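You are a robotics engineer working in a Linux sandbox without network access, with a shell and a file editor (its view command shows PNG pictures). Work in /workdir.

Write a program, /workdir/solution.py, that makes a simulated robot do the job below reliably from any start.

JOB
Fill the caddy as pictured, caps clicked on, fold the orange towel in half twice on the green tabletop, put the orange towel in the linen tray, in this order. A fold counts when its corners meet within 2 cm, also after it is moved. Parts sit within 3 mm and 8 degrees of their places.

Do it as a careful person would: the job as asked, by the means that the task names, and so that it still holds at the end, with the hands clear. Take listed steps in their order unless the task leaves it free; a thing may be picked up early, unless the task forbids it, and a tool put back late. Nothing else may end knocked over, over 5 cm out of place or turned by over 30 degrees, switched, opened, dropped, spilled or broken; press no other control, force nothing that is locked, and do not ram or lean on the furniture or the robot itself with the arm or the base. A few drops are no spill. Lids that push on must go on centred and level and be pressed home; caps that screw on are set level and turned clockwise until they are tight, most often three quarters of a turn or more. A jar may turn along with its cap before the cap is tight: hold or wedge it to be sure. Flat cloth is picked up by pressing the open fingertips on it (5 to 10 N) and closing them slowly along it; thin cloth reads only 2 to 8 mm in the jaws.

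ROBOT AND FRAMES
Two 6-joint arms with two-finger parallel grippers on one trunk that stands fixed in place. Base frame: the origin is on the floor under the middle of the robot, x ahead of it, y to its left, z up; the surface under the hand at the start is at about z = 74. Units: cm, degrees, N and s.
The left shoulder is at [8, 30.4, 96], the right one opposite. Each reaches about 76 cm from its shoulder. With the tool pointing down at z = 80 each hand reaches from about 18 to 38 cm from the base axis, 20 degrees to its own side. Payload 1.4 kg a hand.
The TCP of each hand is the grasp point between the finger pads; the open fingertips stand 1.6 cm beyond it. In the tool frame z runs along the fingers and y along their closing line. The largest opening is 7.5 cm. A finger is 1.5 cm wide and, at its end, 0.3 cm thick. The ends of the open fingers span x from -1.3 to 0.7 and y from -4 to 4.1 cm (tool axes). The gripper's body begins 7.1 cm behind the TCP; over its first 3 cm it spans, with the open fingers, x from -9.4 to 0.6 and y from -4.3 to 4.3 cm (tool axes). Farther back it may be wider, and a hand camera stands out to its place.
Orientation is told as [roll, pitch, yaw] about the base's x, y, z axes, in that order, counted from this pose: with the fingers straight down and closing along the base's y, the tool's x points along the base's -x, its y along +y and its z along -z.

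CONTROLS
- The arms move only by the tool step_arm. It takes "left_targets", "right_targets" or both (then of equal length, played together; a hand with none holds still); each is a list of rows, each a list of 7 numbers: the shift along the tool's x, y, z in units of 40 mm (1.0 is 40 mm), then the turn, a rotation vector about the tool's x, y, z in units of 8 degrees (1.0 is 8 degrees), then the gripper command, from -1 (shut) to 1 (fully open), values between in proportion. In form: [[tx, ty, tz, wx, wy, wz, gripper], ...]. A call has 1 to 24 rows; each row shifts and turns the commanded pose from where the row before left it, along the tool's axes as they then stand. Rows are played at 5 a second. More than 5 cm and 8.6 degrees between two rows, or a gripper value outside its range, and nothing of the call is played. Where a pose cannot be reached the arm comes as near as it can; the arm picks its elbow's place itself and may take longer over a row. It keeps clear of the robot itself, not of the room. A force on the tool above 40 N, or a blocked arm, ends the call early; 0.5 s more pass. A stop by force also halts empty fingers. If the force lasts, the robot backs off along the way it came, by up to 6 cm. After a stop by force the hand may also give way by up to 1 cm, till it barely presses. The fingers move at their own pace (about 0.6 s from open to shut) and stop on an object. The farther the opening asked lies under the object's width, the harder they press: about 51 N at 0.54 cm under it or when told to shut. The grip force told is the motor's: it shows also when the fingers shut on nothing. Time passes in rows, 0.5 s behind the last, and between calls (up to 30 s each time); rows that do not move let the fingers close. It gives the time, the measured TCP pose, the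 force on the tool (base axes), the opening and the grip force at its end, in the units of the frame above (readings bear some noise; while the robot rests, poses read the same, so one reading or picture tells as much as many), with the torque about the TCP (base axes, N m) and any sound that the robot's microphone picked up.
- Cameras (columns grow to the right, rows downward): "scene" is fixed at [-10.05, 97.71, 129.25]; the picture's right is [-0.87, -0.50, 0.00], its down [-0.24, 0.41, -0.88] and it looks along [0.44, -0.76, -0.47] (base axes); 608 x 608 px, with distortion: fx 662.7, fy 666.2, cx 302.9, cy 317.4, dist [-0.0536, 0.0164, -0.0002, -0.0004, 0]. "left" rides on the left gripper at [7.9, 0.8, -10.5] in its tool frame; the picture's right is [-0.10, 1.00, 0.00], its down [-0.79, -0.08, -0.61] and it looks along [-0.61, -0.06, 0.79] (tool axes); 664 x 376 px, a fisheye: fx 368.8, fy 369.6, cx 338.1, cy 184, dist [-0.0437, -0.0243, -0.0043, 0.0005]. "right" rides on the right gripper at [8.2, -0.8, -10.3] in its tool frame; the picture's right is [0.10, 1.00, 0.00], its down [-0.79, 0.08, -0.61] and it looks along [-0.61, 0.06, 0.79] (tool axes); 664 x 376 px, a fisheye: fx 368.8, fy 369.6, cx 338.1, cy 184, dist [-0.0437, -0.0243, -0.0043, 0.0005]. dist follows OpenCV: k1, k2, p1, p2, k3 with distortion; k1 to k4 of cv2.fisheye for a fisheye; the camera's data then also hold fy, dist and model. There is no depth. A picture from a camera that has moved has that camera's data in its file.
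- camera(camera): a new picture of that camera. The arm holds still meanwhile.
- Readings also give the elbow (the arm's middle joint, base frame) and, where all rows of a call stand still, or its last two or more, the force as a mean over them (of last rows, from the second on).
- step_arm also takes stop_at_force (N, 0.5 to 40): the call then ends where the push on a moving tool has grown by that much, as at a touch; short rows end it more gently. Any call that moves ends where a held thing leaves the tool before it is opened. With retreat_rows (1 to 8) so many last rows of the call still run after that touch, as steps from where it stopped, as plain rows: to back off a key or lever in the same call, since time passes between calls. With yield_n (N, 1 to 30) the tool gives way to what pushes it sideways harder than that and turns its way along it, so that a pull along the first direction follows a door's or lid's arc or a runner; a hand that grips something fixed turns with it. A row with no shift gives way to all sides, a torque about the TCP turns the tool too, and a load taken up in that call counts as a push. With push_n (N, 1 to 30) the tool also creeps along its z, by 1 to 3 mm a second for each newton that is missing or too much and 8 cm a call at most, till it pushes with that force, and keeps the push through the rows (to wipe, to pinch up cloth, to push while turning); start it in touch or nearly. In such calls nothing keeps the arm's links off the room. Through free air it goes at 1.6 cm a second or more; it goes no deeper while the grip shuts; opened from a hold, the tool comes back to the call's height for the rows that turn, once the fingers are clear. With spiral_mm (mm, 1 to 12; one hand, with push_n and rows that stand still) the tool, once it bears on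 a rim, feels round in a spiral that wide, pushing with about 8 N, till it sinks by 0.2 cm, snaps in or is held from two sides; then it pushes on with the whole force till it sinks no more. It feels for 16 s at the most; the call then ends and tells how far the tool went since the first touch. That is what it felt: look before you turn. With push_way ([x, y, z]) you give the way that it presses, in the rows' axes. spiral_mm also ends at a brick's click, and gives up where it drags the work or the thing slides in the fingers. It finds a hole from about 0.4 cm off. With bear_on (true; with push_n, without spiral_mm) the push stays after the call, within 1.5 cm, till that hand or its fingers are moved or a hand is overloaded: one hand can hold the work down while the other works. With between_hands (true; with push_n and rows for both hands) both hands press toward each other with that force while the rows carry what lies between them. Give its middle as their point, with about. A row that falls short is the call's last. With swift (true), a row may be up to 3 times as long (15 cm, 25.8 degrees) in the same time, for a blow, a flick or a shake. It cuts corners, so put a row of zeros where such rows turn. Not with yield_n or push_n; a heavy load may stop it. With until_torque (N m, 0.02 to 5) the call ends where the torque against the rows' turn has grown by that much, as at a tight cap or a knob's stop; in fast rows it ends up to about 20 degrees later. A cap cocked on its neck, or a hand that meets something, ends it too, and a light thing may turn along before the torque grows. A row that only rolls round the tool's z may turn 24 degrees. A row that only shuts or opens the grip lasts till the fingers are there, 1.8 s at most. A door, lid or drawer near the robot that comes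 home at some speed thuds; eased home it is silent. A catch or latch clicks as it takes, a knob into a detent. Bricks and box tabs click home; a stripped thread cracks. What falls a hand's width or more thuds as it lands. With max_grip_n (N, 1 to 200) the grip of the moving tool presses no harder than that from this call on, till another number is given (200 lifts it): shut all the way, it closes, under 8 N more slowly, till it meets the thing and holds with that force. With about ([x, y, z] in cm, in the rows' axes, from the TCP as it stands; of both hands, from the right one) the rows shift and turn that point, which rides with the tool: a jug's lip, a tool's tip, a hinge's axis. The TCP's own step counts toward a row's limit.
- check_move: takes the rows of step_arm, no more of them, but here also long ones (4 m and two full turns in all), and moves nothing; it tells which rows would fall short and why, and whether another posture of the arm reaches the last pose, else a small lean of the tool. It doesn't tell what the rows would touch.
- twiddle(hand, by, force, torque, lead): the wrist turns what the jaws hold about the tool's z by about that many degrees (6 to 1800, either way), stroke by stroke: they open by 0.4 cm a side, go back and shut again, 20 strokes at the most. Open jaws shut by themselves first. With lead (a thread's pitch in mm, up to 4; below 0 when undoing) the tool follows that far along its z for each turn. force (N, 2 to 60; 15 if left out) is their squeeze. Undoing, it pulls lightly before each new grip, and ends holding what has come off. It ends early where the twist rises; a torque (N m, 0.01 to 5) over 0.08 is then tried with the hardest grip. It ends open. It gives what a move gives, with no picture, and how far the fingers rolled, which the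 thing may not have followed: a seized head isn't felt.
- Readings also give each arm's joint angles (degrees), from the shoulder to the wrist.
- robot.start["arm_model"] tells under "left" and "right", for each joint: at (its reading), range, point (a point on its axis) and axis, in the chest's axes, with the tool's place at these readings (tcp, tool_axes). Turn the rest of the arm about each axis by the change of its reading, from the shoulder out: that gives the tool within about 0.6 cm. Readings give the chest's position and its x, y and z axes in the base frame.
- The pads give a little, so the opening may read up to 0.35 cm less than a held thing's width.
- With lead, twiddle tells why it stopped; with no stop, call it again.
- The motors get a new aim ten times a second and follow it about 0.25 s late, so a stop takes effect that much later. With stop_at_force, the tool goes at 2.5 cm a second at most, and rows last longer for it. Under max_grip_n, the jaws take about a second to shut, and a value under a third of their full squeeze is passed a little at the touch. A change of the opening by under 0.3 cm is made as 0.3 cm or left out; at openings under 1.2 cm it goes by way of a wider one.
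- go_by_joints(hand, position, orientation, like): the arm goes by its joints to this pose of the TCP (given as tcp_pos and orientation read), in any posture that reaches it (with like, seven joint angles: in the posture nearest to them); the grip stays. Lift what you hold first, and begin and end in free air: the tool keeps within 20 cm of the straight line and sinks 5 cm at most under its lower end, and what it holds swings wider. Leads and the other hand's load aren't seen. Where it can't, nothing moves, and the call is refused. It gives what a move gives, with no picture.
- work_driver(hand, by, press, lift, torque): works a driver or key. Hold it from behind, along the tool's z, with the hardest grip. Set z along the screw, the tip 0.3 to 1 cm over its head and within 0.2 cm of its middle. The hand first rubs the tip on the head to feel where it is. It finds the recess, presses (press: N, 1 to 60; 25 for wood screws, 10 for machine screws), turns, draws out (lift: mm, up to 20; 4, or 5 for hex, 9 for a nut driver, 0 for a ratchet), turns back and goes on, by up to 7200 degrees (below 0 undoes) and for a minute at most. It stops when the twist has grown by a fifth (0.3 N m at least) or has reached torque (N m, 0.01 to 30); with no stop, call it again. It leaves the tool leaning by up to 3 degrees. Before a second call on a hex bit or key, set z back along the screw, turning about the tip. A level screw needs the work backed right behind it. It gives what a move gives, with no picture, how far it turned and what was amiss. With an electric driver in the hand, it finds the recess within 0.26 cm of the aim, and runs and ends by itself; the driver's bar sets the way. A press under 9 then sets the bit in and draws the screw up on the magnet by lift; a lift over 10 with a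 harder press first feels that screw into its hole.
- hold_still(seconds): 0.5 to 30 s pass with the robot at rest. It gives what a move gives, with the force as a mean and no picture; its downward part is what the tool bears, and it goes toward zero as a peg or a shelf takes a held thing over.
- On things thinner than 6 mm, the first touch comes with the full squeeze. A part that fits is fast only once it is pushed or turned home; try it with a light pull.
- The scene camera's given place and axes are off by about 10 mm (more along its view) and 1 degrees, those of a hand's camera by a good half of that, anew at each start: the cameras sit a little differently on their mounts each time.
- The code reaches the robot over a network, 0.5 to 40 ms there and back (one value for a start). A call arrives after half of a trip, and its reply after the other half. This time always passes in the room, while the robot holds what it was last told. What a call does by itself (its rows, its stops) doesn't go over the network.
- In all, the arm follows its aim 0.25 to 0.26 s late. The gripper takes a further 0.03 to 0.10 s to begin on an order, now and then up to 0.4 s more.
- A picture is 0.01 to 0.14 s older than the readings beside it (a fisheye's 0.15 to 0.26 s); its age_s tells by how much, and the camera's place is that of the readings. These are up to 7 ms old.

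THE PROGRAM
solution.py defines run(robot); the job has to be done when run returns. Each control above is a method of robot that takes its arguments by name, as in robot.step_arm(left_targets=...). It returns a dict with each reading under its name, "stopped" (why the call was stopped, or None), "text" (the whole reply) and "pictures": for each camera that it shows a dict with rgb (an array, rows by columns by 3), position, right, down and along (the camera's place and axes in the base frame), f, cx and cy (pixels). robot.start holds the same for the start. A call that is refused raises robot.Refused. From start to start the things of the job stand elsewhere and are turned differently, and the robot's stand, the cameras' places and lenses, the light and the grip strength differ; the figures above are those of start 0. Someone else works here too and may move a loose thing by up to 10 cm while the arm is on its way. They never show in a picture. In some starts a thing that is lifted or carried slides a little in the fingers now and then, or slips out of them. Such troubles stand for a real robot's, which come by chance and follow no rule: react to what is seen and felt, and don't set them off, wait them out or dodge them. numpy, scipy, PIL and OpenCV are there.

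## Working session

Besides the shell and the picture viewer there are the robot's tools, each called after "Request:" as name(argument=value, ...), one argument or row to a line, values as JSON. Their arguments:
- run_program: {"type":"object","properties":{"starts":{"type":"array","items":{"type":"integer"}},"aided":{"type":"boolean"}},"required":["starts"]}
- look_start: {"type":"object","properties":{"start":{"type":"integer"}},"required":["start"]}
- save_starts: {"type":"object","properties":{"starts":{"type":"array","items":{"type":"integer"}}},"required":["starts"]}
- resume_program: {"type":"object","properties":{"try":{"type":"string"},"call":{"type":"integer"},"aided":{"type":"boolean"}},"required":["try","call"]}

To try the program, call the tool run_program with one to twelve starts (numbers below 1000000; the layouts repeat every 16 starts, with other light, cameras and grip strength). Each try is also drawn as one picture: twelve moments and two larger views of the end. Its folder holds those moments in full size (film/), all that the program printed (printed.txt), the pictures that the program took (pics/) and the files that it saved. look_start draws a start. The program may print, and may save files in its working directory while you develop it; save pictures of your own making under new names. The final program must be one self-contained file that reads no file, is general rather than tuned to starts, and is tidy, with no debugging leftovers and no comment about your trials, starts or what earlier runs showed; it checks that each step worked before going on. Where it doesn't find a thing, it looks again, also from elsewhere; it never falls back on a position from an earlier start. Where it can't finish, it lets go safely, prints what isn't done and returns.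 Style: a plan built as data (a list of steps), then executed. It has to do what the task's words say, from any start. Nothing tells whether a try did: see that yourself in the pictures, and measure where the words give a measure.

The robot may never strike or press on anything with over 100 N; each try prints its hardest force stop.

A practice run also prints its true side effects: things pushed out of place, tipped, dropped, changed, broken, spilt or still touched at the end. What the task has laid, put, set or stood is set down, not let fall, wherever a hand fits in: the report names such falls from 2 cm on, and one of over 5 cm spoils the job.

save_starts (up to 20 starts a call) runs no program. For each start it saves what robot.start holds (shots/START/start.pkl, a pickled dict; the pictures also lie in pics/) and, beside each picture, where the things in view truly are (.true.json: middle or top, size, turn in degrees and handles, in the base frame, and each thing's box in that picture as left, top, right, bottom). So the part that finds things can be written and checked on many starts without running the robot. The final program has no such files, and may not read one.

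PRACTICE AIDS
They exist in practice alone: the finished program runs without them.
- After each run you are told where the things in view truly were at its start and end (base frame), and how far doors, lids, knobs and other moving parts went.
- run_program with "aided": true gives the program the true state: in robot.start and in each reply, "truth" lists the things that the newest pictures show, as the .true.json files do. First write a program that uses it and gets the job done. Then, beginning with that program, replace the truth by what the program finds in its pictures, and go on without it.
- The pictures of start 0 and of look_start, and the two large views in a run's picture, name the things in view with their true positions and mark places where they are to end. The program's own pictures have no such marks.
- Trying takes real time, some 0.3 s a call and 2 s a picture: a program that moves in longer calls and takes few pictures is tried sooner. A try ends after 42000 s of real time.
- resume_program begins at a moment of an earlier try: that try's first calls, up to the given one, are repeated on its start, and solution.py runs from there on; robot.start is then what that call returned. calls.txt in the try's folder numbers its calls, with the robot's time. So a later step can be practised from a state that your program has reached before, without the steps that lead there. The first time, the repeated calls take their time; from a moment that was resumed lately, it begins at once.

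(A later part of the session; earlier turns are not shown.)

```bash
cd /workdir && ls && ls src dev && wc -l src/*.py
```

```text
dev
pics
runs
shots
solution.py
src
start0
truth_all.py
v
dev:
LAY.pkl
a1.py
a10.py
a11.py
a12.py
a13.py
a14.py
a15.py
a16.py
a17.py
a18.py
a19.py
a2.py
a20.py
a21.py
a22.py
a23.py
a24.py
a3.py
a4.py
a5.py
a6.py
a7.py
a8.py
a9.py
b1.py
b2.py
b3.py
b4.py
base0.py
build.sh
c1.py
c2.py
c3.py
c4.py
c5.py
c6.py
c7.py
callno.py
d1.py
d2.py
d3.py
dbg.py
e1.py
e10.py
e11.py
e12.py
e13.py
e14.py
e15.py
e16.py
e17.py
e2.py
e3.py
e4.py
e5.py
e6.py
e7.py
e8.py
e9.py
ed.py
f1.py
f2.py
f3.py
f4.py
f5.py
lay.py
mm.py
mont.py
reach.py
res.py
rig0.py
rp.py
sfm.py
sum.py
tw.py
vt.py

src:
10_geometry.py
20_arm.py
30_vision.py
35_things.py
40_scene.py
50_reach.py
60_parts.py
70_cloth.py
  134 src/10_geometry.py
  344 src/20_arm.py
  305 src/30_vision.py
  102 src/35_things.py
  251 src/40_scene.py
  155 src/50_reach.py
  300 src/60_parts.py
   86 src/70_cloth.py
 1677 total
```

```bash
cd /workdir && cat src/10_geometry.py src/20_arm.py
```

```text
import copy
import functools
import itertools
import math
from collections import namedtuple

import cv2
import numpy as np
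from scipy import ndimage
from scipy.optimize import lsq_linear
from scipy.spatial import ConvexHull
from scipy.spatial.distance import cdist
from scipy.spatial.transform import Rotation

TABLE_Z = 74.0
UP = np.array([0.0, 0.0, 1.0])
HANDS = ("left", "right")
TOOL_DOWN = np.diag([-1.0, 1.0, -1.0])


class Trouble(Exception):
    """A step did not work out."""


class Stopped(Trouble):
    """The robot ended a move early."""


# ---------------------------------------------------------------- geometry

def vec(*values):
    return np.array(values, float)


def unit(v):
    return v / np.maximum(np.linalg.norm(v, axis=-1, keepdims=True), 1e-9)


def norm(v):
    return float(np.linalg.norm(v))


def cross(a, b):
    return a[..., [1, 2, 0]] * b[..., [2, 0, 1]] - a[..., [2, 0, 1]] * b[..., [1, 2, 0]]


def squared(R):
    return Rotation.from_matrix(R).as_matrix()


def rot(rotvec):
    return cv2.Rodrigues(np.asarray(rotvec, float))[0]


def rotvec(R):
    return Rotation.from_matrix(R).as_rotvec()


def wrap(angle, period=360.0):
    return (angle + period / 2) % period - period / 2


def bearing(v):
    return math.degrees(math.atan2(v[1], v[0]))


def heading(degrees):
    return vec(math.cos(math.radians(degrees)), math.sin(math.radians(degrees)), 0.0)


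def turn_z(degrees):
    return rot(UP * math.radians(degrees))


def tool_axes(roll=0.0, pitch=0.0, yaw=0.0):
    return Rotation.from_euler("xyz", [roll, pitch, yaw], degrees=True).as_matrix() @ TOOL_DOWN


def tool_angles(R):
    return Rotation.from_matrix(R @ TOOL_DOWN.T).as_euler("xyz", degrees=True)


def pose(position=(0, 0, 0), R=None):
    T = np.eye(4)
    T[:3, 3] = position
    if R is not None:
        T[:3, :3] = R
    return T


def inverse(T):
    return pose(-T[:3, :3].T @ T[:3, 3], T[:3, :3].T)


def apply(T, points):
    return np.asarray(points, float) @ T[:3, :3].T + T[:3, 3]


def shifted(T, shift):
    return pose(T[:3, 3] + shift, T[:3, :3])


def nudged(T, step):
    """T after a shift and a turn about its origin, both in the outer frame."""
    return pose(T[:3, 3] + step[:3], rot(step[3:]) @ T[:3, :3])


def difference(A, B):
    """The step that takes pose B to pose A."""
    return np.r_[A[:3, 3] - B[:3, 3], rotvec(A[:3, :3] @ B[:3, :3].T)]


def blend(A, B, share):
    return nudged(A, share * difference(B, A))


def steps_between(A, B, step):
    gap = difference(B, A)
    return max(1, math.ceil(norm(gap[:3]) / step), math.ceil(math.degrees(norm(gap[3:])) / min(6.5, 3 * step)))


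def lattice(x, y, z, spacing=1.2):
    axes = [np.linspace(low, high, 1 + math.ceil((high - low) / spacing)) for low, high in (x, y, z)]
    return np.stack(np.meshgrid(*axes), axis=-1).reshape(-1, 3)


def camera_pose(picture):
    return pose(picture["position"], squared(np.array([picture["right"], picture["down"], picture["along"]]).T))


def tilt_of(T):
    return math.degrees(math.acos(np.clip(T[2, 2], -1, 1)))



# ---------------------------------------------------------------- arms

WIDEST = 7.5
PAD = vec(-0.12, 0.0, 0.9)
HAND_BODY = np.vstack([lattice((-10, 1), (-4.3, 4.3), (-6.8, -6.8)), lattice((-10, 1), (-4.3, 4.3), (-9, -9), 2.2),
                       lattice((-7, -1), (-2.9, 2.9), (-20, -11), 3), lattice((7.8, 10.6), (-2, 2), (-13, -10.2), 1.5),
                       lattice((0, 8), (-1, 1), (-12.5, -12.5), 2), lattice((-8, 1), (-6.2, 6.2), (-7.1, -7.1), 3.1)])


def from_trunk(points):
    """How far points keep from the platform and the columns that the arms stand on."""
    x, y, z = points[:, 0], np.abs(points[:, 1]), points[:, 2]
    platform = np.linalg.norm(np.maximum([x - 15.5, y - 45, z - 85], 0), axis=0)
    column = np.maximum(np.hypot(x - 7, y - 30.4) - 5.2, z - 104)
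    return min(platform.min(), column.min())


class Kinematics:
    """One arm's joints as the robot describes them."""

    JOINTS = [0, 1, 3, 4, 5, 6]
    STRAIGHTEST = 19.0

    def __init__(self, model, chest):
        self.zero = np.array(model["at"])[self.JOINTS]
        self.limits = np.array(model["range"], float)[self.JOINTS]
        self.limits[2, 0] = self.STRAIGHTEST
        self.points = np.array(model["point"])[self.JOINTS] + chest
        self.axes = unit(np.array(model["axis"])[self.JOINTS])
        self.tool = pose(np.array(model["tcp"]) + chest, squared(np.array(model["tool_axes"]).T))

    def chain(self, q):
        """The tool's pose, and each joint's point and axis."""
        R, t = np.eye(3), np.zeros(3)
        points, axes = np.empty((6, 3)), np.empty((6, 3))
        for i in range(6):
            points[i], axes[i] = R @ self.points[i] + t, R @ self.axes[i]
            R = R @ rot(self.axes[i] * math.radians(q[i] - self.zero[i]))
            t = points[i] - R @ self.points[i]
        return pose(t, R) @ self.tool, points, axes

    def forward(self, q):
        return self.chain(q)[0]

    def levers(self, q, point):
        """How a point riding with the tool moves, in cm for each radian of each joint."""
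        T, points, axes = self.chain(q)
        return cross(axes, apply(T, point) - points).T

    def weight_torques(self, q):
        """Roughly what the arm's own weight puts on each joint, in N m."""
        T, points, axes = self.chain(q)
        middles = np.array([points[0], (points[1] + points[2]) / 2, (points[2] + points[3]) / 2,
                            (points[3] + points[4]) / 2, points[5], apply(T, (-4, 0, -9))])
        weights = np.triu(np.tile(vec(0, 12, 10, 4.5, 4, 7), (6, 1)))
        arms = weights @ middles - weights.sum(axis=1, keepdims=True) * points
        return np.einsum("ij,ij->i", cross(arms, -UP), axes) / 100

    def solve(self, T, near, margin=0.0):
        """Joint angles for a tool pose, or None where it is out of reach."""
        low, high = self.limits[:, 0] + margin, self.limits[:, 1] - margin
        low[2] += 2 * margin
        q = np.clip(np.array(near, float), low, high)
        for _ in range(30):
            now, points, axes = self.chain(q)
            miss = np.r_[T[:3, 3] - now[:3, 3], 20 * cv2.Rodrigues(T[:3, :3] @ now[:3, :3].T)[0].ravel()]
            if norm(miss) < 0.004:
                return q
            J = np.vstack([cross(axes, now[:3, 3] - points).T, 20 * axes.T])
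            step = np.degrees(np.linalg.solve(J.T @ J + 0.3 * np.eye(6), J.T @ miss))
            moved = np.clip(q + step * min(1.0, 30 / np.abs(step).max()), low, high)
            if np.abs(moved - q).max() < 1e-3 + 0.05 * min(np.abs(step).max(), 30):
                break
            q = moved
        return None


class Arm:
    """An arm's readings and commands, and how its true pose differs from them.

    errors holds the camera's slip on its mount (6), the joints' offsets (6), their flex under
    weight (3) and further offsets that hold only near the present posture (6).
    """

    ERRORS = np.r_[np.zeros(12), 0.04, 0.06, 0.45, np.zeros(6)]
    SPREADS = vec(0.6, 0.5, 0.6, 0.6, 0.6, 0.6, 0.7, 1.2, 1.2, 2.2, 2.2, 2.2, 0.06, 0.1, 0.25,
                  0.15, 0.15, 0.2, 0.4, 0.4, 0.4)
    SLACK = vec(0.14, 0.08, 0.05, 0, 0.03, 0)
    STIFFNESS = vec(80, 80, 80, 10.5, 10.5, 10.5)
    WORTH_TURNING = vec(0.5, 1.3, 0.9, 0.5, 0.12, 1.5)

    def __init__(self, name, start):
        self.name, self.side = name, 1 if name == "left" else -1
        self.kin = Kinematics(start["arm_model"][name], vec(*start["chest position"]))
        self.errors = self.ERRORS.copy()
        self.lag = np.outer([-1, 0, 1], [0.2, 0.8, 0.55, 0.45, 0.3, 0.35])
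        self.read(start)
        self.mount = inverse(self.kin.forward(self.q)) @ camera_pose(start["pictures"][name])
        self.opening, self.travelled, self.adrift = WIDEST, 0.0, True
        self.restart(self.q)

    def restart(self, aim):
        self.aim, self.goal = aim.copy(), aim.copy()
        self.way, self.lead, self.push = np.zeros(6, int), np.zeros(6), np.zeros(3)

    def read(self, reply):
        coarse = np.array(reply[f"{self.name}_joint angles"])[Kinematics.JOINTS]
        told = pose(reply[f"{self.name}_tcp_pos"], tool_axes(*reply[f"{self.name}_orientation"]))
        fine = self.kin.solve(told, coarse, -5)
        self.q = coarse if fine is None else fine
        self.width, self.force = reply[f"{self.name}_width"], vec(*reply[f"{self.name}_force"])

    def bend(self, q, errors):
        return errors[6:12] + errors[15:] + np.r_[0, errors[12:15], errors[14], 0] * self.kin.weight_torques(q)

    def pose_at(self, q, errors=None):
        return self.kin.forward(q + self.bend(q, self.errors if errors is None else errors))

    def pose(self, errors=None):
        """Where the tool truly is."""
        return self.pose_at(self.here, errors)

    @property
    def here(self):
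        return self.q - self.SLACK * self.way

    def camera(self, errors=None):
        errors = self.errors if errors is None else errors
        return self.pose(errors) @ nudged(np.eye(4), np.r_[errors[:3], np.radians(errors[3:6])]) @ self.mount

    def joints_for(self, T, near=None, margin=0.0):
        """The readings at which the tool is truly at T, or None."""
        if near is None:
            turn = -bearing(T[:3, 3] - self.kin.points[0])
            near = vec(turn, 20, 85, 65, 90, wrap(turn + bearing(-T[:3, 0])))
        true = self.kin.solve(T, near, -5)
        if true is None:
            return None
        q = true - self.bend(true - self.bend(true, self.errors), self.errors)
        inside = (q >= self.kin.limits[:, 0] + margin).all() and (q <= self.kin.limits[:, 1] - margin).all()
        return q if inside and q[2] >= Kinematics.STRAIGHTEST + 4 * margin else None

    def reaches(self, *poses, margin=2.5):
        for T in poses:
            q = self.joints_for(T, margin=margin)
            if q is None or from_trunk(apply(self.kin.forward(q), HAND_BODY)) < 0.5:
                return False
        return True

    def along(self, poses, start=None):
        """Joint angles for a run of poses."""
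        path = [self.here if start is None else start]
        for T in poses:
            path.append(self.joints_for(T, path[-1], -1.0))
            if path[-1] is None:
                raise Trouble(f"the {self.name} hand cannot reach {T[:3, 3].round(1)}")
        return path[1:]

    def line(self, T, step=3.0, start=None):
        """A straight path to T, from here or from the end of another path."""
        first = self.pose() if start is None else self.pose_at(start)
        count = steps_between(first, T, step)
        return self.along([blend(first, T, (i + 1) / count) for i in range(count)], start)

    def swing(self, T, start=None):
        """A path to T on which all joints turn evenly."""
        start = self.here if start is None else start
        end = self.joints_for(T)
        if end is None:
            raise Trouble(f"the {self.name} hand cannot reach {T[:3, 3].round(1)}")
        count = max(steps_between(self.pose_at(start), T, 3.6), math.ceil(np.abs(end - start).max() / 9))
        return [start + (end - start) * (i + 1) / count for i in range(count)]

    def creep(self, T, point, step):
        """A short path that brings a point of the tool to its place at T.

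        A joint that turns back jumps, so none does for a small gain: the tool leans a little instead.
        """
        start, goal = self.here, self.along([T])[0]
        need = goal - start
        held = (need * self.way < 0) & (np.abs(need) < self.WORTH_TURNING)
        low, high = np.where(held & (self.way > 0), -1e-4, -60.0), np.where(held & (self.way < 0), 1e-4, 60.0)
        _, _, axes = self.kin.chain(goal)
        J = np.vstack([self.kin.levers(goal, point) * [[1], [1], [0.6]], 3.0 * axes.T])
        change = lsq_linear(J, J @ need, (low, high)).x
        change[(change * self.way < 0) & (np.abs(change) < 0.12)] = 0
        count = steps_between(self.pose(), T, step)
        return [start + change * (i + 1) / count for i in range(count)]

    def aims(self, path, push):
        """Where to aim the joints along a path: ahead by their friction, and by their spring for a push."""
        aims, before, aim = [], self.here, self.aim
        for q, pushing in zip(path, np.linspace(self.push, push, len(path) + 1)[1:]):
            moving = np.abs(q - before) > 0.025
            way = np.where(moving, np.sign(q - before), self.way).astype(int)
            self.lead = np.where(way == self.way, self.lead, self.lag[way + 1, range(6)])
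            spring = np.degrees(pushing @ self.kin.levers(q, PAD) / 100 / self.STIFFNESS)
            wanted = q + self.SLACK * way + self.lead + spring
            aim = wanted if pushing.any() or self.push.any() else np.where(moving, wanted, aim)
            aims.append(np.clip(aim, self.kin.limits[:, 0] + 0.3, self.kin.limits[:, 1] - 0.3))
            self.way, self.push, self.goal, before = way, pushing, q, np.where(moving, q, before)
        return aims

    def astray(self):
        """Whether the tool stands far from where it was sent."""
        gap = difference(self.kin.forward(self.goal), self.kin.forward(self.q))
        return norm(gap[:3]) > 4.0 or math.degrees(norm(gap[3:])) > 14

    def rows_needed(self, old, new):
        for parts in itertools.count(1):
            poses = [self.kin.forward(q) for q in np.linspace(old, new, parts + 1)]
            gaps = [difference(b, a) for a, b in zip(poses, poses[1:])]
            if all(norm(gap[:3]) < 4.6 and math.degrees(norm(gap[3:])) < 8.0 for gap in gaps):
                return parts

    def row(self, aim, opening):
        step = difference(inverse(self.kin.forward(self.aim)) @ self.kin.forward(aim), np.eye(4))
        self.aim, self.opening = aim, opening
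        return np.r_[step[:3] / 4, np.degrees(step[3:]) / 8, np.clip(2 * opening / WIDEST - 1, -1, 1)].tolist()

    def learn_lag(self, moved):
        """Note how far each joint has stayed behind its aim."""
        seen, usual = self.aim - self.q, self.lag[self.way + 1, range(6)]
        self.lead = np.clip(seen, usual - 0.9, usual + 0.9)
        for joint in np.flatnonzero((np.abs(moved) > 1.5) & (self.way != 0)):
            self.lag[self.way[joint] + 1, joint] += 0.12 * (self.lead[joint] - usual[joint])


class Rig:
    """Moves the robot."""

    def __init__(self, robot):
        self.robot, self.heard = robot, ""
        self.arms = self.left, self.right = [Arm(name, robot.start) for name in HANDS]

    def take(self, reply):
        self.heard += str(reply.get("heard") or "")
        for arm in self.arms:
            before = arm.q
            arm.read(reply)
            arm.travelled += norm(arm.q - before)

    def settle(self, arm):
        """In free air, give an arm whose aim is unknown a known one again, about where it stands."""
        for shift in ((0, 0, 0), (0, 0, 2), (-3, 0, 0), (2, 0, -1)):
            T = shifted(arm.kin.forward(arm.q), shift)
            aim = arm.kin.solve(T, arm.q, 0.3)
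            if aim is None or not arm.adrift:
                continue
            try:
                reply = self.robot.go_by_joints(hand=arm.name, position=T[:3, 3].tolist(),
                                                orientation=tool_angles(T[:3, :3]).tolist(),
                                                like=np.insert(aim, 2, 0.0).tolist())
            except self.robot.Refused as refusal:
                note("refused", refusal)
                continue
            self.take(reply)
            arm.adrift = bool(reply["stopped"])
            arm.restart(arm.q if arm.adrift else aim)

    def send(self, rows, **options):
        """Play each arm's rows. After an early stop the arms are aimed at where they stand."""
        count = len(next(iter(rows.values())))
        for first in range(0, count, 24):
            reply = self.robot.step_arm(**{f"{arm.name}_targets": rows[arm][first:first + 24] for arm in rows}, **options)
            self.take(reply)
            astray = "out of reach" in reply["text"] or (first + 24 >= count and any(arm.astray() for arm in rows))
            if astray:
                note("ASTRAY", [line for line in reply["text"].splitlines() if "reach" in line], [arm.aim - arm.q for arm in rows])
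            if reply["stopped"] or astray:
                for arm in rows:
                    arm.restart(arm.q)
                    arm.adrift = True
                raise Stopped(reply["stopped"] or "the arm did not follow")

    def play(self, paths, opening=None, push=(0, 0, 0), rest=0, **options):
        """Run the arms along their paths, while the jaws go to an opening and the push grows to a force."""
        count = max(len(path) for path in paths.values())
        began = {arm: arm.q for arm in paths}
        plans = {}
        for arm, path in paths.items():
            aims = arm.aims(list(path) + [path[-1]] * (count - len(path)), vec(*push))
            openings = np.linspace(arm.opening, arm.opening if opening is None else opening, count + 1)[1:]
            plans[arm] = list(zip(aims, openings))
        rows = {arm: [] for arm in paths}
        for i in range(count + rest):
            steps = {arm: (arm.aim, *plan[min(i, count - 1)]) for arm, plan in plans.items()}
            parts = max(arm.rows_needed(old, aim) for arm, (old, aim, _) in steps.items())
            for arm, (old, aim, width) in steps.items():
                rows[arm] += [arm.row(old + (aim - old) * (k + 1) / parts, width) for k in range(parts)]
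        self.send(rows, **options)
        for arm in paths:
            if not arm.push.any():
                arm.learn_lag(arm.q - began[arm])

    def move(self, arm, T, step=3.0, **options):
        self.play({arm: arm.line(T, step)}, **options)

    def set_jaws(self, arms, opening, rows=1, rest=1, **options):
        """Open or shut the jaws with the aims left as they are."""
        widths = {arm: [*np.linspace(arm.opening, opening, rows + 1)[1:], *[opening] * rest] for arm in arms}
        self.send({arm: [arm.row(arm.aim, width) for width in widths[arm]] for arm in arms}, **options)

    def creep(self, arm, T, point=PAD, step=0.4, **options):
        self.play({arm: arm.creep(T, point, step)}, **options)

    def trim(self, arm, T, point=PAD, within=0.1, tries=2):
        """Work off what friction has left of the way to T."""
        for _ in range(tries):
            if norm((apply(T, point) - apply(arm.pose(), point)) * (1, 1, 0.4)) > within:
                self.creep(arm, T, point)

    def rise(self, arm, level):
        """Lift the hand to a level, straight up at first."""
        now = arm.pose()
        if now[2, 3] < level - 0.5:
            path = arm.line(self.raised(arm, now, min(level, now[2, 3] + 5)), 2.0)
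            self.play({arm: path + arm.line(self.raised(arm, now, level), 3.0, path[-1])})
        self.settle(arm)

    def travel(self, arm, T, level=90.0, opening=None, rest=2):
        """Go to T with the TCP no lower than the level on the way across."""
        if arm.adrift:
            self.rise(arm, level)
        now, path = arm.pose(), []
        if now[2, 3] < level - 0.5:
            path = arm.line(self.raised(arm, now, level))
        over = self.raised(arm, T, level)
        path += arm.swing(over, path[-1] if path else None)
        if over[2, 3] > T[2, 3]:
            path += arm.line(T, 2.5, path[-1])
        self.play({arm: path}, opening, rest=rest)

    @staticmethod
    def raised(arm, T, level):
        """A pose that the arm reaches straight above T, drawn in and leant if need be."""
        high = shifted(T, max(0.0, level - T[2, 3]) * UP)
        outward = unit((T[:3, 3] - arm.kin.points[0]) * (1, 1, 0))
        for lean in range(0, 40, 4):
            leant = nudged(high, np.r_[0, 0, 0, math.radians(lean) * cross(outward, UP)])
            if arm.reaches(leant, margin=2.0):
                return leant
        return high
```

```bash
cd /workdir && cat dev/tw.py dev/e17.py dev/res.py dev/dbg.py dev/e11.py
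```

```text
ENDS=[('018_start19',106),('018_start25',105),('018_start32',125)]
TIP=vec(-0.12,0,1.65)
class Lab:
    def __init__(s,robot,runs=None):
        s.robot=robot;s.rig,s.sc,snap=resumed(robot,runs or ENDS);s.L,s.R=s.rig.arms;s.k=0
        if not runs:
            coin=s.sc.things['coin'];coin.put_on(s.sc.caddy,pose((*SLOT,FLOOR+1.3)),True)
        for t in snap['truth']: TRUTH[t['name']]=t
        s.off=snap.get('off',(s.sc.caddy.pose()[:3,3]-tru('caddy'))*(1,1,0))
    def look(s,arm):
        v=s.sc.look(arm);SNAPS[-1]['off']=s.off;return v
    def corners(s): return np.array(TRUTH['orange towel']['own_corners'])+s.off
    def scene(s,label=''):
        r=s.robot.camera(camera='scene');cv2.imwrite('s%03d.png'%s.k,np.asarray(r['pictures']['scene']['rgb'])[...,::-1]);s.k+=1
        for t in r['truth']: TRUTH[t['name']]=t
        s.tell('s%03d '%(s.k-1)+label)
    def tell(s,label=''):
        t=TRUTH['orange towel'];note(label,s.corners().round(1).tolist(),t['top_z'],t['lies_open'],'L',apply(s.L.pose(),TIP),s.L.width,'R',apply(s.R.pose(),TIP),s.R.width)
    def at(s,p,yaw,pitch=0,roll=0):
        R=tool_axes(roll,pitch,yaw);return pose(vec(*p)-R@TIP,R)
    def fit(s,arm,p,yaw,start=0):
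        for pitch in range(start,-70,-4):
            T=s.at(p,yaw,pitch)
            if arm.reaches(T,shifted(T,3*UP)): return T
        raise Trouble('no reach %s %s'%(p,yaw))
    def pinch(s,arm,xy,yaw,opening=4.0,force=6,z=TABLE_Z):
        T=s.fit(arm,(*xy[:2],z),yaw);rig=s.rig
        rig.travel(arm,shifted(T,4*UP),88,opening);s.look(arm)
        s.nip(arm,T,force)
    def both(s,A,B,step=2.5,**k):
        n=max(steps_between(a.pose(),T,step) for a,T in((s.L,A),(s.R,B)))
        s.rig.play({a:a.along([blend(a.pose(),T,(i+1)/n) for i in range(n)]) for a,T in((s.L,A),(s.R,B))},**k)
    def near(s,arm,p,within=4.0,thick=CLOTH):
        v=s.look(arm);cs=[c for c in Silhouette(v,thick).corners() if norm((c.point-p)[:2])<within]
        note('corners',[(c.point[:2].round(2).tolist(),round(c.angle),round(float(c.flaw),2)) for c in cs])
        return min(cs,key=lambda c:c.flaw+0.1*norm((c.point-p)[:2])) if cs else None
    def grab(s,arm,p,way,opening=4.0,a=0.9,b=1.0,force=6,thick=CLOTH,rows=8,pitch=0,lift=3,z=TABLE_Z,grip=200,first=None):
        """pinch at the corner near p, closing along the edge nearest to way"""
        rig=s.rig;p=vec(*p[:2],TABLE_Z);other=s.L if arm is s.R else s.R
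        def plan(c):
            k=int(np.argmax(c.edges@way));along=c.edges[k];into=cross(UP,along)*(1-2*k)
            q=c.point+along*(opening/2+a)+into*b
            yaw=facing(arm,q);yaw+=wrap(bearing(into)-yaw,180)
            return s.fit(arm,(*q[:2],z),yaw,pitch),q
        if first is None:
            rig.travel(arm,vantage(s.sc,arm,p,86,-5),88,opening);c=s.near(arm,p,4,thick)
        else: c=first
        if c is None: raise Trouble('no corner')
        T,q=plan(c);note('apart',apart(arm,T,other),apart(arm,shifted(T,10*UP),other),tool_angles(T[:3,:3]));rig.travel(arm,shifted(T,(2.0+thick)*UP),84,opening)
        c=s.near(arm,c.point,2,thick) or c;T,q=plan(c)
        s.nip(arm,T,force,rows,lift,grip)
    def nip(s,arm,T,force=6,rows=8,lift=3,grip=200):
        rig=s.rig
        rig.move(arm,T,0.7);a=apply(arm.pose(),TIP);g=arm.goal
        rig.play({arm:[g]*2},push=-force*UP,rest=1);b=apply(arm.pose(),TIP);f=arm.force;s.look(arm)
        for k in range(3):
            try: rig.set_jaws([arm],0.0,rows=rows,rest=2,max_grip_n=grip);break
            except Stopped as e:
                note('w',arm.width);arm.adrift=False;arm.opening=arm.width;rig.play({arm:[g]},push=-force*UP);rows=max(1,int(arm.width/1.0))
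        c=apply(arm.pose(),TIP)
        note('pinch',apply(T,TIP),tool_angles(T[:3,:3]),a,b,f,c,arm.force,'w',arm.width)
        rig.play({arm:[g]+arm.line(shifted(T,lift*UP),1.0,g)},rest=1);s.look(arm);s.tell('pinched')
    def stretch(s,mid,z,w0,w1,yaw=0,step=1.5,lim=1.2):
        u=heading(yaw+90)
        for w in np.arange(w0,w1,step):
            s.carry(mid,z,w,yaw,rest=1)
            got=(apply(s.L.pose(),TIP)-apply(s.R.pose(),TIP))@u
            note('span',w,round(got,2),s.L.force,s.R.force,s.L.width,s.R.width)
            if w-got>lim: break
        return got
    def carry(s,mid,z,w,yaw=0,step=2.5,pitch=0,**k):
        u=heading(yaw+90);s.glide({s.L:(vec(*mid,z)+u*w/2,yaw,pitch),s.R:(vec(*mid,z)-u*w/2,yaw,pitch)},step,**k)
    def lean(s,arm,p,yaw,pitch=0):
        p=vec(*p);out=unit((p-arm.kin.points[0])*(1,1,0))
        for lean in range(0,91,2):
            R=rot(math.radians(lean)*cross(out,UP))@tool_axes(0,pitch,yaw);T=pose(p-R@TIP,R)
            if arm.reaches(T,margin=3): return T
        raise Trouble('no lean %s %s'%(arm.name,p))
    def glide(s,goals,step=2.5,**k):
        ends={a:s.lean(a,*g) for a,g in goals.items()};n=max(steps_between(a.pose(),T,step) for a,T in ends.items());P={}
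        for a,T in ends.items():
            A=a.pose()@pose(TIP);B=T@pose(TIP);P[a]=[]
            for i in range(n):
                M=blend(A,B,(i+1)/n);out=unit((M[:3,3]-a.kin.points[0])*(1,1,0))
                for lean in range(0,60,2):
                    N=nudged(M,np.r_[0,0,0,math.radians(lean)*cross(out,UP)])@pose(-TIP)
                    if a.reaches(N,margin=1): break
                P[a].append(N)
        s.rig.play({a:a.along(P[a]) for a in P},**k)
def run(robot):
    b=Lab(robot);rig,sc,L,R=b.rig,b.sc,b.L,b.R
    try:
        rig.travel(L,station(30,44,99,-10,0),93,WIDEST)
        for st in ((32,-8,96,-5,50),(36,0,92,-10,30),(28,-30,100,5,-20)):
            rig.travel(R,station(*st),93,WIDEST);note([t.name for t in sc.update(b.look(R))],sc.tray.spot)
        b.scene();C=b.corners();m=C.mean(axis=0)
        d=unit((C[2]-C[3])*(1,1,0))
        for k in (3.0,5.5):
            b.pinch(R,C[2]+(-0.6,-0.7,0)-k*d+1.5*cross(UP,d),bearing(d)+15,6.0)
            if R.width>0.1: break
        rig.move(R,b.fit(R,(52,-32,84),bearing(d)+15))
        C=b.corners();d=unit((m-C[3])*(1,1,0))
        for k in (1.0,3.5):
            b.pinch(L,C[3]+k*d+0.7*cross(UP,d),bearing(d),6.0)
            if L.width>0.1: break
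        b.carry((42,-12),104,28,rest=1)
        w=b.stretch((42,-12),104,30,50,step=2)-1.0
        for k in range(3):
            for x,z in ((55,100),(53,92.5),(42,92),(29,80)): b.carry((x,-12),z,w)
            b.scene();C=b.corners();b.near(R,C[0],8)
            if b.near(L,C[0],5) or C[0][0]>44: break
            b.carry((40,-12),102,w)
        b.glide({L:((27,8,77),55,0),R:((29,-24,77),0,0)})
        rig.set_jaws([R],7.4,rows=1,rest=1);rig.move(R,b.fit(R,(34,-24,92),50));b.scene()
        C=b.corners();c=b.near(R,C[0],5)
        if c is None:
            rig.move(R,b.fit(R,(42,-18,88),70));c=b.near(R,C[0],5)
        if c is None: c=Corner(C[0],np.array([heading(170),heading(260)]),90,0)
        for w in (5.5,7.4):
            b.grab(R,C[0],heading(170),w,0.8,1.3,first=c)
            if R.width>0.1: break
        b.glide({L:((32,10,90),0,0),R:((44,-4,90),30,0)})
        b.carry((42,-10),100,16,rest=1);b.scene()
        w=b.stretch((42,-10),100,16,30,step=1.5)-1.0
        b.carry((40,-10),121,w,rest=4);b.scene('hang');b.look(L);b.look(R)
        for x,z in ((54,117),(46,112),(38,95),(30,78),(28,75.5)):
            b.carry((x,-10),z,w,rest=1);b.scene(str((x,z)))
        b.look(L);b.look(R)
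        rig.set_jaws([L,R],6.0,rows=4,rest=3);b.scene('open');b.look(L);b.look(R)
        b.carry((26,-10),92,w+8,rest=2,pitch=12);b.scene('up');b.look(L);b.look(R)
    except Trouble as e: print('TROUBLE',e)
    finally: dump()
def resumed(robot,runs):
    class F: start=pickle.load(open('/workdir/shots/0/start.pkl','rb'))
    rig=Rig(F);sc=Scene(rig);rig.robot=robot
    name,pic=next(iter(robot.start['pictures'].items()))
    allsn=[(norm(vec(*s['pic']['position'])-pic['position']),run,i,s) for run,i in runs for s in [pickle.load(open('/workdir/runs/%s/snaps.pkl'%run,'rb'))[i]]]
    d,run,i,snap=min(allsn,key=lambda e:e[0]);note('resumed',run,i,d)
    n=len(snap['mean']);sc.mean[:n]=snap['mean'];sc.cov[:n,:n]=snap['cov']
    for a in rig.arms: vars(a).update(copy.deepcopy(snap['arms'][a.name]))
    for n,(h,o,pl,se) in snap['things'].items():
        t=sc.things[n];t.holder=None if h is None else sc.things.get(h) or getattr(rig,h);t.offset=o;t.placed=pl;t.seated=se
    return rig,sc,snap
import time,pickle
np.set_printoptions(suppress=True,linewidth=250,precision=2)
NAMES={'caddy':'shower caddy','blue bottle':'shampoo bottle','green bottle':'shower gel bottle','pink bottle':'conditioner bottle','mug':'tooth mug','blue cap':'blue bottle cap','green cap':'green bottle cap','pink cap':'pink bottle cap','soap':'guest soap','brush':'small nail brush','coin holder':'token holder','coin':'shower coin'}
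TRUTH={};SNAPS=[];KEYS=set()
_print=print;LOG=open('log.txt','w')
def note(*a): _print('  [%d]'%(len(SNAPS)-1),*a,file=LOG,flush=True)
def print(*a): note('##',*a);_print(' '.join(map(str,a))[:150])
def snapshot(sc):
    return dict(mean=sc.mean.copy(),cov=sc.cov.copy(),arms={a.name:{k:copy.deepcopy(v) for k,v in vars(a).items() if k not in('errors','index','kin')} for a in sc.rig.arms},
        things={n:(t.holder.name if t.holder else None,t.offset,t.placed,t.seated) for n,t in sc.things.items()})
_look=Scene.look
def _look2(self,arm):
    rb=self.rig.robot;snap=snapshot(self);snap['arm']=arm.name
    class P:
        def camera(s,camera):
            p=rb.camera(camera=camera);snap['truth']=p.get('truth',[]);snap['pic']={k:v for k,v in p['pictures'][camera].items() if k!='rgb'};return p
    self.rig.robot=P()
    try: v=_look(self,arm)
    finally: self.rig.robot=rb
    for t in snap['truth']: TRUTH[t['name']]=t
    v.number=len(SNAPS);SNAPS.append(snap);cv2.imwrite('r%03d.png'%v.number,v.rgb[...,::-1].astype(np.uint8));return v
Scene.look=_look2
_update=Scene.update
def _update2(self,view,wanted=None):
    seen=_update(self,view,wanted)
    im=np.ascontiguousarray(view.rgb[...,::-1].astype(np.uint8))
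    for t in self.things.values():
        if t.found:
            for x in outline(view,t.shape,t.pose(),self.around(view,t))[1]: cv2.circle(im,tuple(np.rint(x*16).astype(int)),10,(0,0,255) if t in seen else (255,255,0),-1,cv2.LINE_AA,4)
    cv2.imwrite('o%03d.jpg'%view.number,im[::-1,::-1])
    return seen
Scene.update=_update2
_take=Rig.take
def _take2(self,reply):
    new=[k for k in reply if not k.startswith(('left','right','chest')) and k not in('stopped','text','t','pictures','truth','stops so far')]
    if new: note('REPLY t',reply.get('t'),{k:reply[k] for k in new})
    _take(self,reply)
Rig.take=_take2
def tru(n): return np.array(TRUTH[NAMES[n]]['centre']) if NAMES[n] in TRUTH else np.zeros(3)
def dump(): pickle.dump(SNAPS,open('snaps.pkl','wb'))
def run(robot):
    rig=Rig(robot);sc=Scene(rig);F=Filler(rig,sc);arm=rig.left
    try:
        for a in rig.arms: rig.settle(a)
        rig.travel(rig.right,station(*PARK['right']),95)
        F.survey()
        for seat in SEATS:
            note(seat.thing)
            try: F.fill(seat);note('TRUE rel',tru(seat.thing)-tru(seat.base),TRUTH.get(NAMES[seat.thing],{}).get('tilt'),'caddy',tru('caddy'))
            except Trouble as e: print('TROUBLE',e)
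    finally: dump()
```

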